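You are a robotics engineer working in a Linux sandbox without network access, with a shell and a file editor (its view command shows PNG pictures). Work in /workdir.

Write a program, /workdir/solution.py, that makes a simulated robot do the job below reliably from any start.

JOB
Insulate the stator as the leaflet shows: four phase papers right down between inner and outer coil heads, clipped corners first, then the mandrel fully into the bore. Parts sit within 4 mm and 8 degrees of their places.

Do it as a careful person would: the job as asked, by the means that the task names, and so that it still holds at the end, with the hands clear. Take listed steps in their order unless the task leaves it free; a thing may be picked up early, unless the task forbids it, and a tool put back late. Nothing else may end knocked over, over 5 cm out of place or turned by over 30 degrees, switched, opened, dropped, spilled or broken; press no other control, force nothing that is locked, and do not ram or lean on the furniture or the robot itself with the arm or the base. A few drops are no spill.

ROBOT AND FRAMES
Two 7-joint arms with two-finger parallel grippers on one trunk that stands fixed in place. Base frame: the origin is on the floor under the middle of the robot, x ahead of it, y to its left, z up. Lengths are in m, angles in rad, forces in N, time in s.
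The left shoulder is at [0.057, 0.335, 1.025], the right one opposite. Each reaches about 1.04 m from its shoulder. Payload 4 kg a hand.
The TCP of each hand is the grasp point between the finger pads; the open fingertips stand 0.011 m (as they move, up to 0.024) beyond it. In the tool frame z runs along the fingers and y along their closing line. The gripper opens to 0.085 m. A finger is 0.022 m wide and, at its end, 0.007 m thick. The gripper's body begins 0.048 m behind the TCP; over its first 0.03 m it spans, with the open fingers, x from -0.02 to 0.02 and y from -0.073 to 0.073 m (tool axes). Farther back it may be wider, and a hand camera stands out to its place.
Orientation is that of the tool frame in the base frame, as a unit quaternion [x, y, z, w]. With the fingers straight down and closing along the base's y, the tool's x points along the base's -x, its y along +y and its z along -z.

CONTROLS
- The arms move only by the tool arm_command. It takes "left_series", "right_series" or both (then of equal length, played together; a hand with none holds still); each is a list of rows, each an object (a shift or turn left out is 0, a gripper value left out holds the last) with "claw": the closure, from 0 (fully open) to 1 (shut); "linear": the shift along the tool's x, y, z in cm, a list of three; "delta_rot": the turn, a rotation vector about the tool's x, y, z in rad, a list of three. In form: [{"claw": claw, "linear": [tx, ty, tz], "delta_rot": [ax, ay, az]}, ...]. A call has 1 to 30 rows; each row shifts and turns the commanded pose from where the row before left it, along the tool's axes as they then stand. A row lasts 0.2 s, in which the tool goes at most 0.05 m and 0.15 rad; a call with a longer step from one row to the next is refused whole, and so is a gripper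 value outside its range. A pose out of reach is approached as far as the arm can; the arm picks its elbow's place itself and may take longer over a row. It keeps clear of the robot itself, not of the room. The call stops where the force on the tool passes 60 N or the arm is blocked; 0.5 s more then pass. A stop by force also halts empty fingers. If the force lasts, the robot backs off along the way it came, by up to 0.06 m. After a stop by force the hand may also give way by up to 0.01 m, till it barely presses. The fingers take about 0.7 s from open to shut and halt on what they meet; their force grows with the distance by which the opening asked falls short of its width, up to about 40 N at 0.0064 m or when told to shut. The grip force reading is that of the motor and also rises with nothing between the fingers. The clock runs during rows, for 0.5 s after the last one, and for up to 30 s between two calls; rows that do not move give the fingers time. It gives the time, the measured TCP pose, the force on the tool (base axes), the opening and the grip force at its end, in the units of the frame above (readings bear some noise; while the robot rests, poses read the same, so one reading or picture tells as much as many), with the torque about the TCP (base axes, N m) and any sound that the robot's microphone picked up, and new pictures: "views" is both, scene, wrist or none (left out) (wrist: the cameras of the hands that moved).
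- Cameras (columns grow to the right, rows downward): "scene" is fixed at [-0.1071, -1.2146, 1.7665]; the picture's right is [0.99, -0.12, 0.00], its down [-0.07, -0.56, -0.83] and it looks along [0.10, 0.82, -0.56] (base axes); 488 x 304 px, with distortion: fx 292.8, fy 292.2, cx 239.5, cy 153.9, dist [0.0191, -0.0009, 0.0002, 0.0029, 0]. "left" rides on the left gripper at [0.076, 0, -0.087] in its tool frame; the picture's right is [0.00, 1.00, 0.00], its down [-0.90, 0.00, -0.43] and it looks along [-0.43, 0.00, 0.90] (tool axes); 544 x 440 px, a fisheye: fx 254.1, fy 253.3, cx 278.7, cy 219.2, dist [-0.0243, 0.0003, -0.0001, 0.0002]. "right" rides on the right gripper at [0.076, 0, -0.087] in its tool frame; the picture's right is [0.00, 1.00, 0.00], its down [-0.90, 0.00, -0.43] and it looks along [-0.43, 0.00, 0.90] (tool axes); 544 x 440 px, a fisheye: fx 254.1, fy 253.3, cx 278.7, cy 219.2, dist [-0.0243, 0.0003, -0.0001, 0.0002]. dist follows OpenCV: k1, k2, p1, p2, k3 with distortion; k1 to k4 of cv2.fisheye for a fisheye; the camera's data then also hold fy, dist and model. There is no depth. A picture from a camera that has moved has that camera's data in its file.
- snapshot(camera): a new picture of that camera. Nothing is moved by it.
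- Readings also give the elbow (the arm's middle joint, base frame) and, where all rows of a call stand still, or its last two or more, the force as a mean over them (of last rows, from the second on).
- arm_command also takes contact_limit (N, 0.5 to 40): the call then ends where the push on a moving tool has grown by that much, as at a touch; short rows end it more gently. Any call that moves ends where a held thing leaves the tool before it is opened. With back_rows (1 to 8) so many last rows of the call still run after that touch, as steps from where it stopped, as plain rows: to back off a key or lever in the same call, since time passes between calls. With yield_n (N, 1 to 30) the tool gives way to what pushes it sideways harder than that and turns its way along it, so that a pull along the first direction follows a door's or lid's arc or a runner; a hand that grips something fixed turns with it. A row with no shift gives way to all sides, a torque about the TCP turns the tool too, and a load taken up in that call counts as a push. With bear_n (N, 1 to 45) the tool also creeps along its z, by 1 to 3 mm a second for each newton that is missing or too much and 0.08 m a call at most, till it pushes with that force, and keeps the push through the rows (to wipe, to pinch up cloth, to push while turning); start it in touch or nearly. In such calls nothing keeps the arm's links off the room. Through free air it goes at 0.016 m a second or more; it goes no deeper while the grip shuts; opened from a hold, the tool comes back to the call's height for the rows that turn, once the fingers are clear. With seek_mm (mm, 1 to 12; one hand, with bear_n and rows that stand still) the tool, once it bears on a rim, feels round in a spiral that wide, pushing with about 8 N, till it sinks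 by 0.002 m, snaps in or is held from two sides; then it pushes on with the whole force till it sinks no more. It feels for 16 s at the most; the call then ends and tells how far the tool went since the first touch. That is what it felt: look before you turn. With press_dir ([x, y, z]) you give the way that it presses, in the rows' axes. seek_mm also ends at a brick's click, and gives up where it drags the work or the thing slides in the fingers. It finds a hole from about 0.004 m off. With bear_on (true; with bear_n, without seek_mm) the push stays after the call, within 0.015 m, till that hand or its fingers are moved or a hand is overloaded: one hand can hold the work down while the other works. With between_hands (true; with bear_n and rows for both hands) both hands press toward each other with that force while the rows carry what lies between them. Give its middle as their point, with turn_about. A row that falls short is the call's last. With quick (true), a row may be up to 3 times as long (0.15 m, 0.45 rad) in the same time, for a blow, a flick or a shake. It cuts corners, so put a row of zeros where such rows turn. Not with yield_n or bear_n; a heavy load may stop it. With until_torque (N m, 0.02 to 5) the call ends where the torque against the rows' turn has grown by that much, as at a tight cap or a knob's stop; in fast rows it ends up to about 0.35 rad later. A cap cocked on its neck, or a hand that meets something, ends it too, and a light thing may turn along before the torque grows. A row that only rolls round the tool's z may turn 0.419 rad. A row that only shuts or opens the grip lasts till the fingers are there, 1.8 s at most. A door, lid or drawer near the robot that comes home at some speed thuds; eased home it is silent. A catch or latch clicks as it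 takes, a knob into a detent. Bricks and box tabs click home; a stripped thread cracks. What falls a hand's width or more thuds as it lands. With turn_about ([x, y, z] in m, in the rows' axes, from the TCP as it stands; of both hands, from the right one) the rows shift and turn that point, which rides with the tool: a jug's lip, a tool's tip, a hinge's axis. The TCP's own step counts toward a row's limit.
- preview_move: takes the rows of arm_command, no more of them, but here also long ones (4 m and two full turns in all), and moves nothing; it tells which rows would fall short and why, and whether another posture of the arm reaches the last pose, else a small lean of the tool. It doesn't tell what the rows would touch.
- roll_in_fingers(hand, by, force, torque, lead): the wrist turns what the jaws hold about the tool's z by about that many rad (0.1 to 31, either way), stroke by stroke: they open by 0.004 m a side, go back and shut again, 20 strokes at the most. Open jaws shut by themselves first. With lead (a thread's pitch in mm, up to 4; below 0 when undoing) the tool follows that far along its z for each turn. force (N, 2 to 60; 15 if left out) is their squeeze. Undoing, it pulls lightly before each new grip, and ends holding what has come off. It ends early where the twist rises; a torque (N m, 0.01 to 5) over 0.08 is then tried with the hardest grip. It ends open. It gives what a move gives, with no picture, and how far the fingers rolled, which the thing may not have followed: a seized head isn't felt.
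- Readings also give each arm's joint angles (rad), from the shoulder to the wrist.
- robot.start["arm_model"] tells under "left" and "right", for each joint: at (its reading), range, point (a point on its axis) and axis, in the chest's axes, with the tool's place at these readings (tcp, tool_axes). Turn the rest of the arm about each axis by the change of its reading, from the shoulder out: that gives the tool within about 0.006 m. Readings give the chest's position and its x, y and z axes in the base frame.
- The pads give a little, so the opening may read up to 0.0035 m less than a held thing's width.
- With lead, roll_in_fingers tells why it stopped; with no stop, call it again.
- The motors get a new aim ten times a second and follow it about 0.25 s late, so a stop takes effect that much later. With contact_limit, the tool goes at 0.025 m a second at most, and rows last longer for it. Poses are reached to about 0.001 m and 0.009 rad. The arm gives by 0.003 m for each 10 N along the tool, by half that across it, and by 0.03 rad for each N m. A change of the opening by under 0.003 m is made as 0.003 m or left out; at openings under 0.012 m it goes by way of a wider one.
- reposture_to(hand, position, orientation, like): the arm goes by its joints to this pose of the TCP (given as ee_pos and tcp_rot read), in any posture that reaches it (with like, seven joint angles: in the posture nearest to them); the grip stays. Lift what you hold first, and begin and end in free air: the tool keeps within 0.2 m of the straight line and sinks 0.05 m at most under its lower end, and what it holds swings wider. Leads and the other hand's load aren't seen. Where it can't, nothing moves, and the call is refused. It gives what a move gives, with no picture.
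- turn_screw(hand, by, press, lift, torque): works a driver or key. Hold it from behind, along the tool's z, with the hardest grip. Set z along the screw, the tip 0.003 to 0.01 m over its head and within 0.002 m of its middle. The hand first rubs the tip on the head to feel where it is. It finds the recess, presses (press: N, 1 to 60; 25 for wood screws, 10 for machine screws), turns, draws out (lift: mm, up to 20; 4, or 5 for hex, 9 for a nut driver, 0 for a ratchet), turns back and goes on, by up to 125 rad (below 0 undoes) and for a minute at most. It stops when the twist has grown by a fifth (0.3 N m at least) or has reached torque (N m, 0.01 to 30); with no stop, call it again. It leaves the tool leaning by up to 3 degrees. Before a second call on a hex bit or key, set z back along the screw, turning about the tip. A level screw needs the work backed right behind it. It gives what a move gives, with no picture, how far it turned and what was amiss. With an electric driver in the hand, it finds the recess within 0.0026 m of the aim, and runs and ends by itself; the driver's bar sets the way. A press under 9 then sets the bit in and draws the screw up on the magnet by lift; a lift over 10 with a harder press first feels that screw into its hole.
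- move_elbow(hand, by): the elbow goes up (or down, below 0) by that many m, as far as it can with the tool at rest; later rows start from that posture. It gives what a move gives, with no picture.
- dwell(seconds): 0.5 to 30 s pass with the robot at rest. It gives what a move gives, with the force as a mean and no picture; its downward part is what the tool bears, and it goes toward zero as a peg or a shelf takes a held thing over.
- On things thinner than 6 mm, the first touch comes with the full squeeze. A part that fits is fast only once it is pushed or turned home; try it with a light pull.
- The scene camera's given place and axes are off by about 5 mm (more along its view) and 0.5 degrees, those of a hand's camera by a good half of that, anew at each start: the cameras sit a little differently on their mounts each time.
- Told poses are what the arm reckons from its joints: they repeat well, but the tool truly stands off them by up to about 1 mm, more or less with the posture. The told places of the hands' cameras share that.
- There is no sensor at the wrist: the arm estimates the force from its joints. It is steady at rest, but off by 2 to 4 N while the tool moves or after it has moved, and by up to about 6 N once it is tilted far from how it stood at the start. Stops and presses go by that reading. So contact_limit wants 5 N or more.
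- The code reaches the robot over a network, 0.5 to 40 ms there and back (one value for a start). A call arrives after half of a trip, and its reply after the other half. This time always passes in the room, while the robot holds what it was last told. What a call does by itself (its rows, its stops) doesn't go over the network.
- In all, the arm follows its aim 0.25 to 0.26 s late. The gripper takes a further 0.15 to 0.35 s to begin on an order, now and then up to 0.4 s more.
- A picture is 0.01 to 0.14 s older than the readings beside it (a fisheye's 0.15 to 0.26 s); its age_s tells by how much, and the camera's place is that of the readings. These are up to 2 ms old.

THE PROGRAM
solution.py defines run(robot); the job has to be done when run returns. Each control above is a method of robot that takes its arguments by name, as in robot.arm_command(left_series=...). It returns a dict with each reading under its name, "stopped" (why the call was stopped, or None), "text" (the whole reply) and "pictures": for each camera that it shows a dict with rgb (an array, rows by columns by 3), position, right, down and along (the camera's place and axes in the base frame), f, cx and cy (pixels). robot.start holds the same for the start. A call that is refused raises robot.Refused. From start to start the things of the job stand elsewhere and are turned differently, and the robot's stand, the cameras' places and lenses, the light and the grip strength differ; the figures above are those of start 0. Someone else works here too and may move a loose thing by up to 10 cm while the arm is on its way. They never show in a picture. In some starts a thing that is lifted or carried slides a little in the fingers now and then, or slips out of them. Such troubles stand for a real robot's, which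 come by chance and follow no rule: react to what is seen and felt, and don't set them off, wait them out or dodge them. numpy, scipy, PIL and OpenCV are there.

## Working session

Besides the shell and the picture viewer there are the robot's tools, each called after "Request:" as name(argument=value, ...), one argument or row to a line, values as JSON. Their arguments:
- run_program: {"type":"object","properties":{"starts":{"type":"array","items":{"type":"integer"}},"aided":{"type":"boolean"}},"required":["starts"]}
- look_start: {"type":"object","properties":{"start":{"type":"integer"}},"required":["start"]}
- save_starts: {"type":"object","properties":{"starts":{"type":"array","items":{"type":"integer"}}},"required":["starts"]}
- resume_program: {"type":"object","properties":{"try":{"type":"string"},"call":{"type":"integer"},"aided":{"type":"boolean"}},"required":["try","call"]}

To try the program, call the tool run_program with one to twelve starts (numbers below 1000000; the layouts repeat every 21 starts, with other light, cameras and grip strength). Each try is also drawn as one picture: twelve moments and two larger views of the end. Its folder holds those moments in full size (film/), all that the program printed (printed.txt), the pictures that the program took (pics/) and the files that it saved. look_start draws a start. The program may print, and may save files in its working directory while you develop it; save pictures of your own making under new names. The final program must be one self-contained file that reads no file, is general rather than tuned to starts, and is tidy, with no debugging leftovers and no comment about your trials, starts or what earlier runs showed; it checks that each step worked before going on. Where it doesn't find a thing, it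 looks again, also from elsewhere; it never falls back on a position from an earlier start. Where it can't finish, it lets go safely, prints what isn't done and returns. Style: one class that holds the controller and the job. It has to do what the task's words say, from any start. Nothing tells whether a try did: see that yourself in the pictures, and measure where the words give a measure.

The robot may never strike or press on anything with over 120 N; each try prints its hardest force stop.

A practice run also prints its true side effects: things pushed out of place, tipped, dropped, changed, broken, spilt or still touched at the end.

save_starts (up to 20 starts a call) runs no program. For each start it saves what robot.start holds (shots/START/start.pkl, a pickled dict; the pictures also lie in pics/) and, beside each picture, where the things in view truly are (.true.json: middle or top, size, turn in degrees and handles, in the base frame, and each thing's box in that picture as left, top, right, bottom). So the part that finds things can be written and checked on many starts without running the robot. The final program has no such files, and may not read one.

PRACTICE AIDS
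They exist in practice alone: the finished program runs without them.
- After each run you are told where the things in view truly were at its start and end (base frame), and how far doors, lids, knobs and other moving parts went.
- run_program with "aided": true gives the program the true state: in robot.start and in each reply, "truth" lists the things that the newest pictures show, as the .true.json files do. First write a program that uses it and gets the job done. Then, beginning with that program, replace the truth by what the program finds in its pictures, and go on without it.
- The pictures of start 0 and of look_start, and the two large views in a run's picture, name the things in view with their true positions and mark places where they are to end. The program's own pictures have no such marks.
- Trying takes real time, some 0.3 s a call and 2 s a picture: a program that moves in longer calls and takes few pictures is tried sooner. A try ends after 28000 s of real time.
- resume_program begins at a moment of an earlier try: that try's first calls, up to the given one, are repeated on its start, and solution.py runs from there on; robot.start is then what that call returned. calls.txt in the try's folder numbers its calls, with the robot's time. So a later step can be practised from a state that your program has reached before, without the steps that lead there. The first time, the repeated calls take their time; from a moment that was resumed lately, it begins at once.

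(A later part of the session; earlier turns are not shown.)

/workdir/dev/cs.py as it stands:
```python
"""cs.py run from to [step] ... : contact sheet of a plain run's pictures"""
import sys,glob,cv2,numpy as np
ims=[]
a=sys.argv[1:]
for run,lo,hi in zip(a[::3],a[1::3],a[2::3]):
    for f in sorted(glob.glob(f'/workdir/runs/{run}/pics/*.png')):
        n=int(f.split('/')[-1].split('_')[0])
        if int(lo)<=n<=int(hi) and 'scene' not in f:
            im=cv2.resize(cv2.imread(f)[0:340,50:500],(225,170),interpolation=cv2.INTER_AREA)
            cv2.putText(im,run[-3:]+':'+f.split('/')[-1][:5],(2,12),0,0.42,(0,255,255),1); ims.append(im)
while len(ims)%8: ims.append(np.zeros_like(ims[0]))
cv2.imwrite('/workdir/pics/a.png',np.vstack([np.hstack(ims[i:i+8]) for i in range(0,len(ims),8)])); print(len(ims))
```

```bash
cd /workdir && python3 dev/cs.py 053_start306 95 229 053_start310 125 225; cmp solution.py runs/053_start311/solution.py && echo same; grep -n "#" solution.py | grep -v -- "-----" | cut -c1-150; grep -c "^class " solution.py; grep -n "print(" solution.py
```

```text
48
same
21:# The arm and the hand.
35:# The parts: heights above the floor, radii and sizes.
45:# The near gap comes first: it is the hardest to serve with a paper that has been taken up from the bench.
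47:# What it is worth, in units of the arm's strain, not to lay a fallen paper down for a second grip.
50:# Mixes of red, green and blue in which a part stands out from what lies behind it.
66:        # What is believed of the stator (x, y, yaw) and of both cameras' mounts, and how firmly.
69:        # The colour of the stator's grey plate in each camera that has been calibrated.
73:        # Standing papers' poses, the places where one was seen but none stood, and those where one may lie.
77:        # How a fallen paper lay, and from which direction the fingers came at it, in each vain attempt.
1030:        # Only a finger's corner gets under a low rim of a paper that lies hollow side down.
1
1384:            print(f"Stopped: {trouble}. Not put in: {', '.join(undone)}.")
```

View /workdir/pics/a.png

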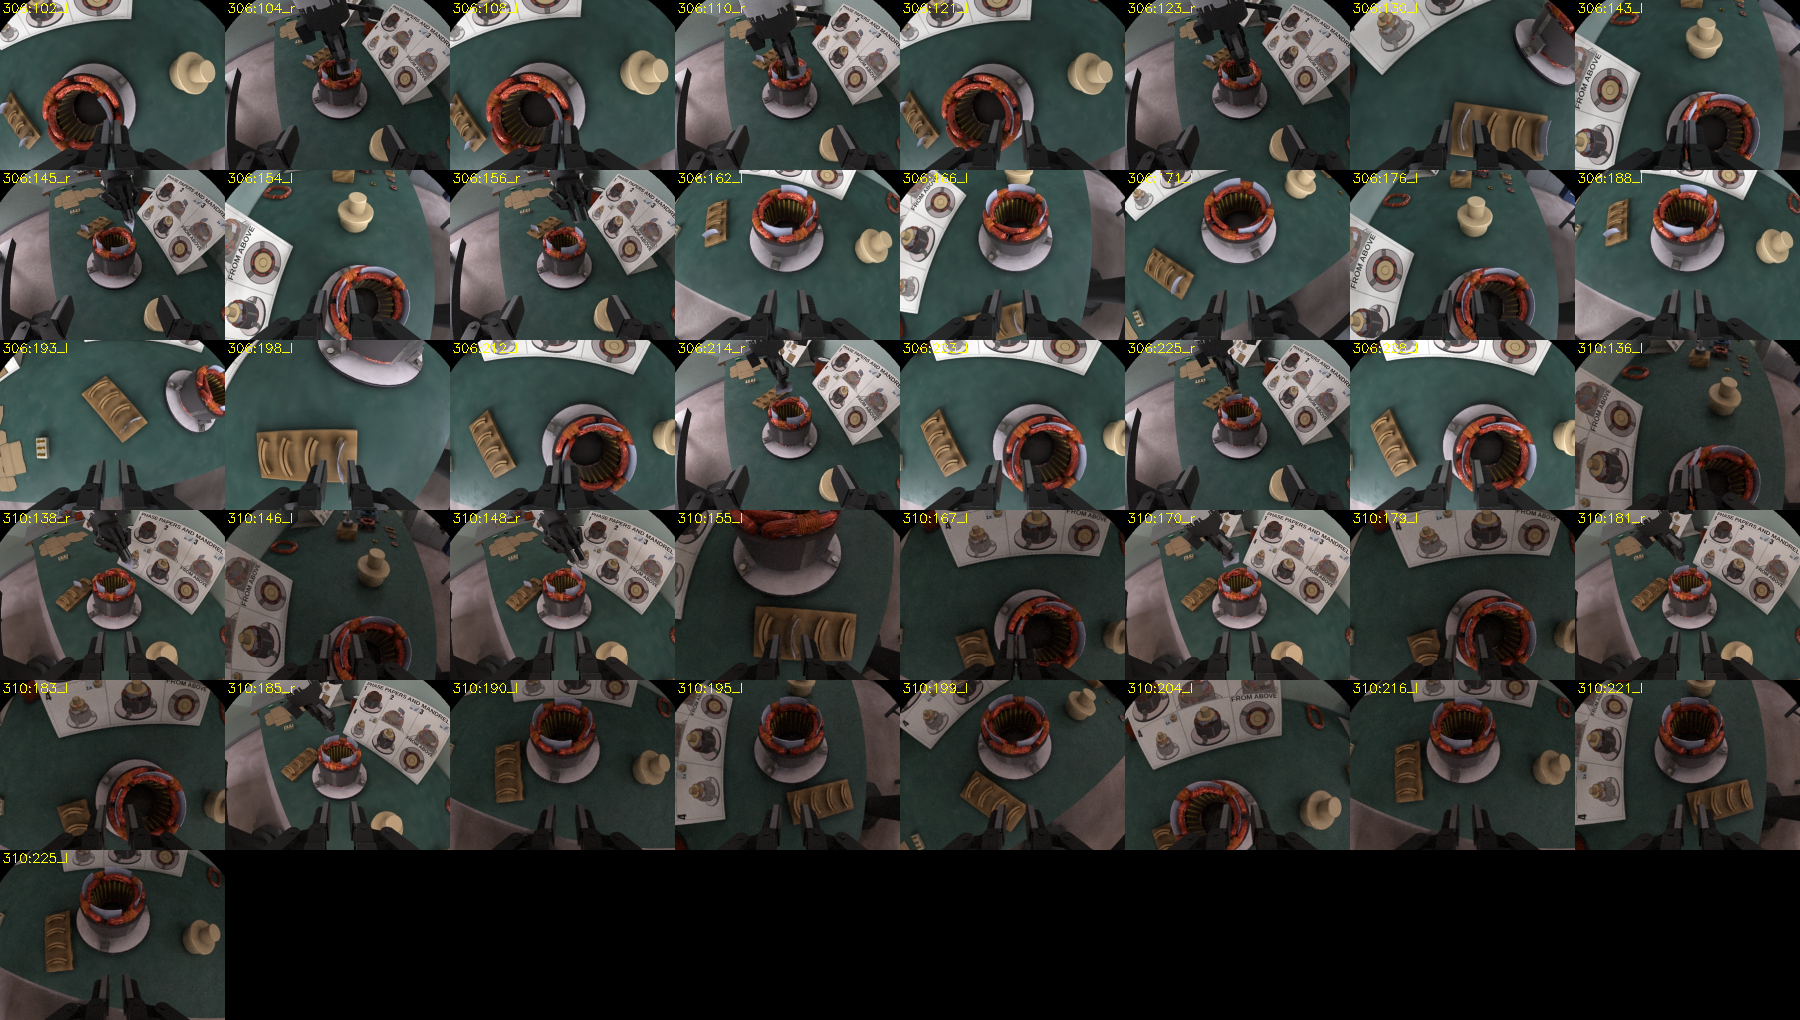

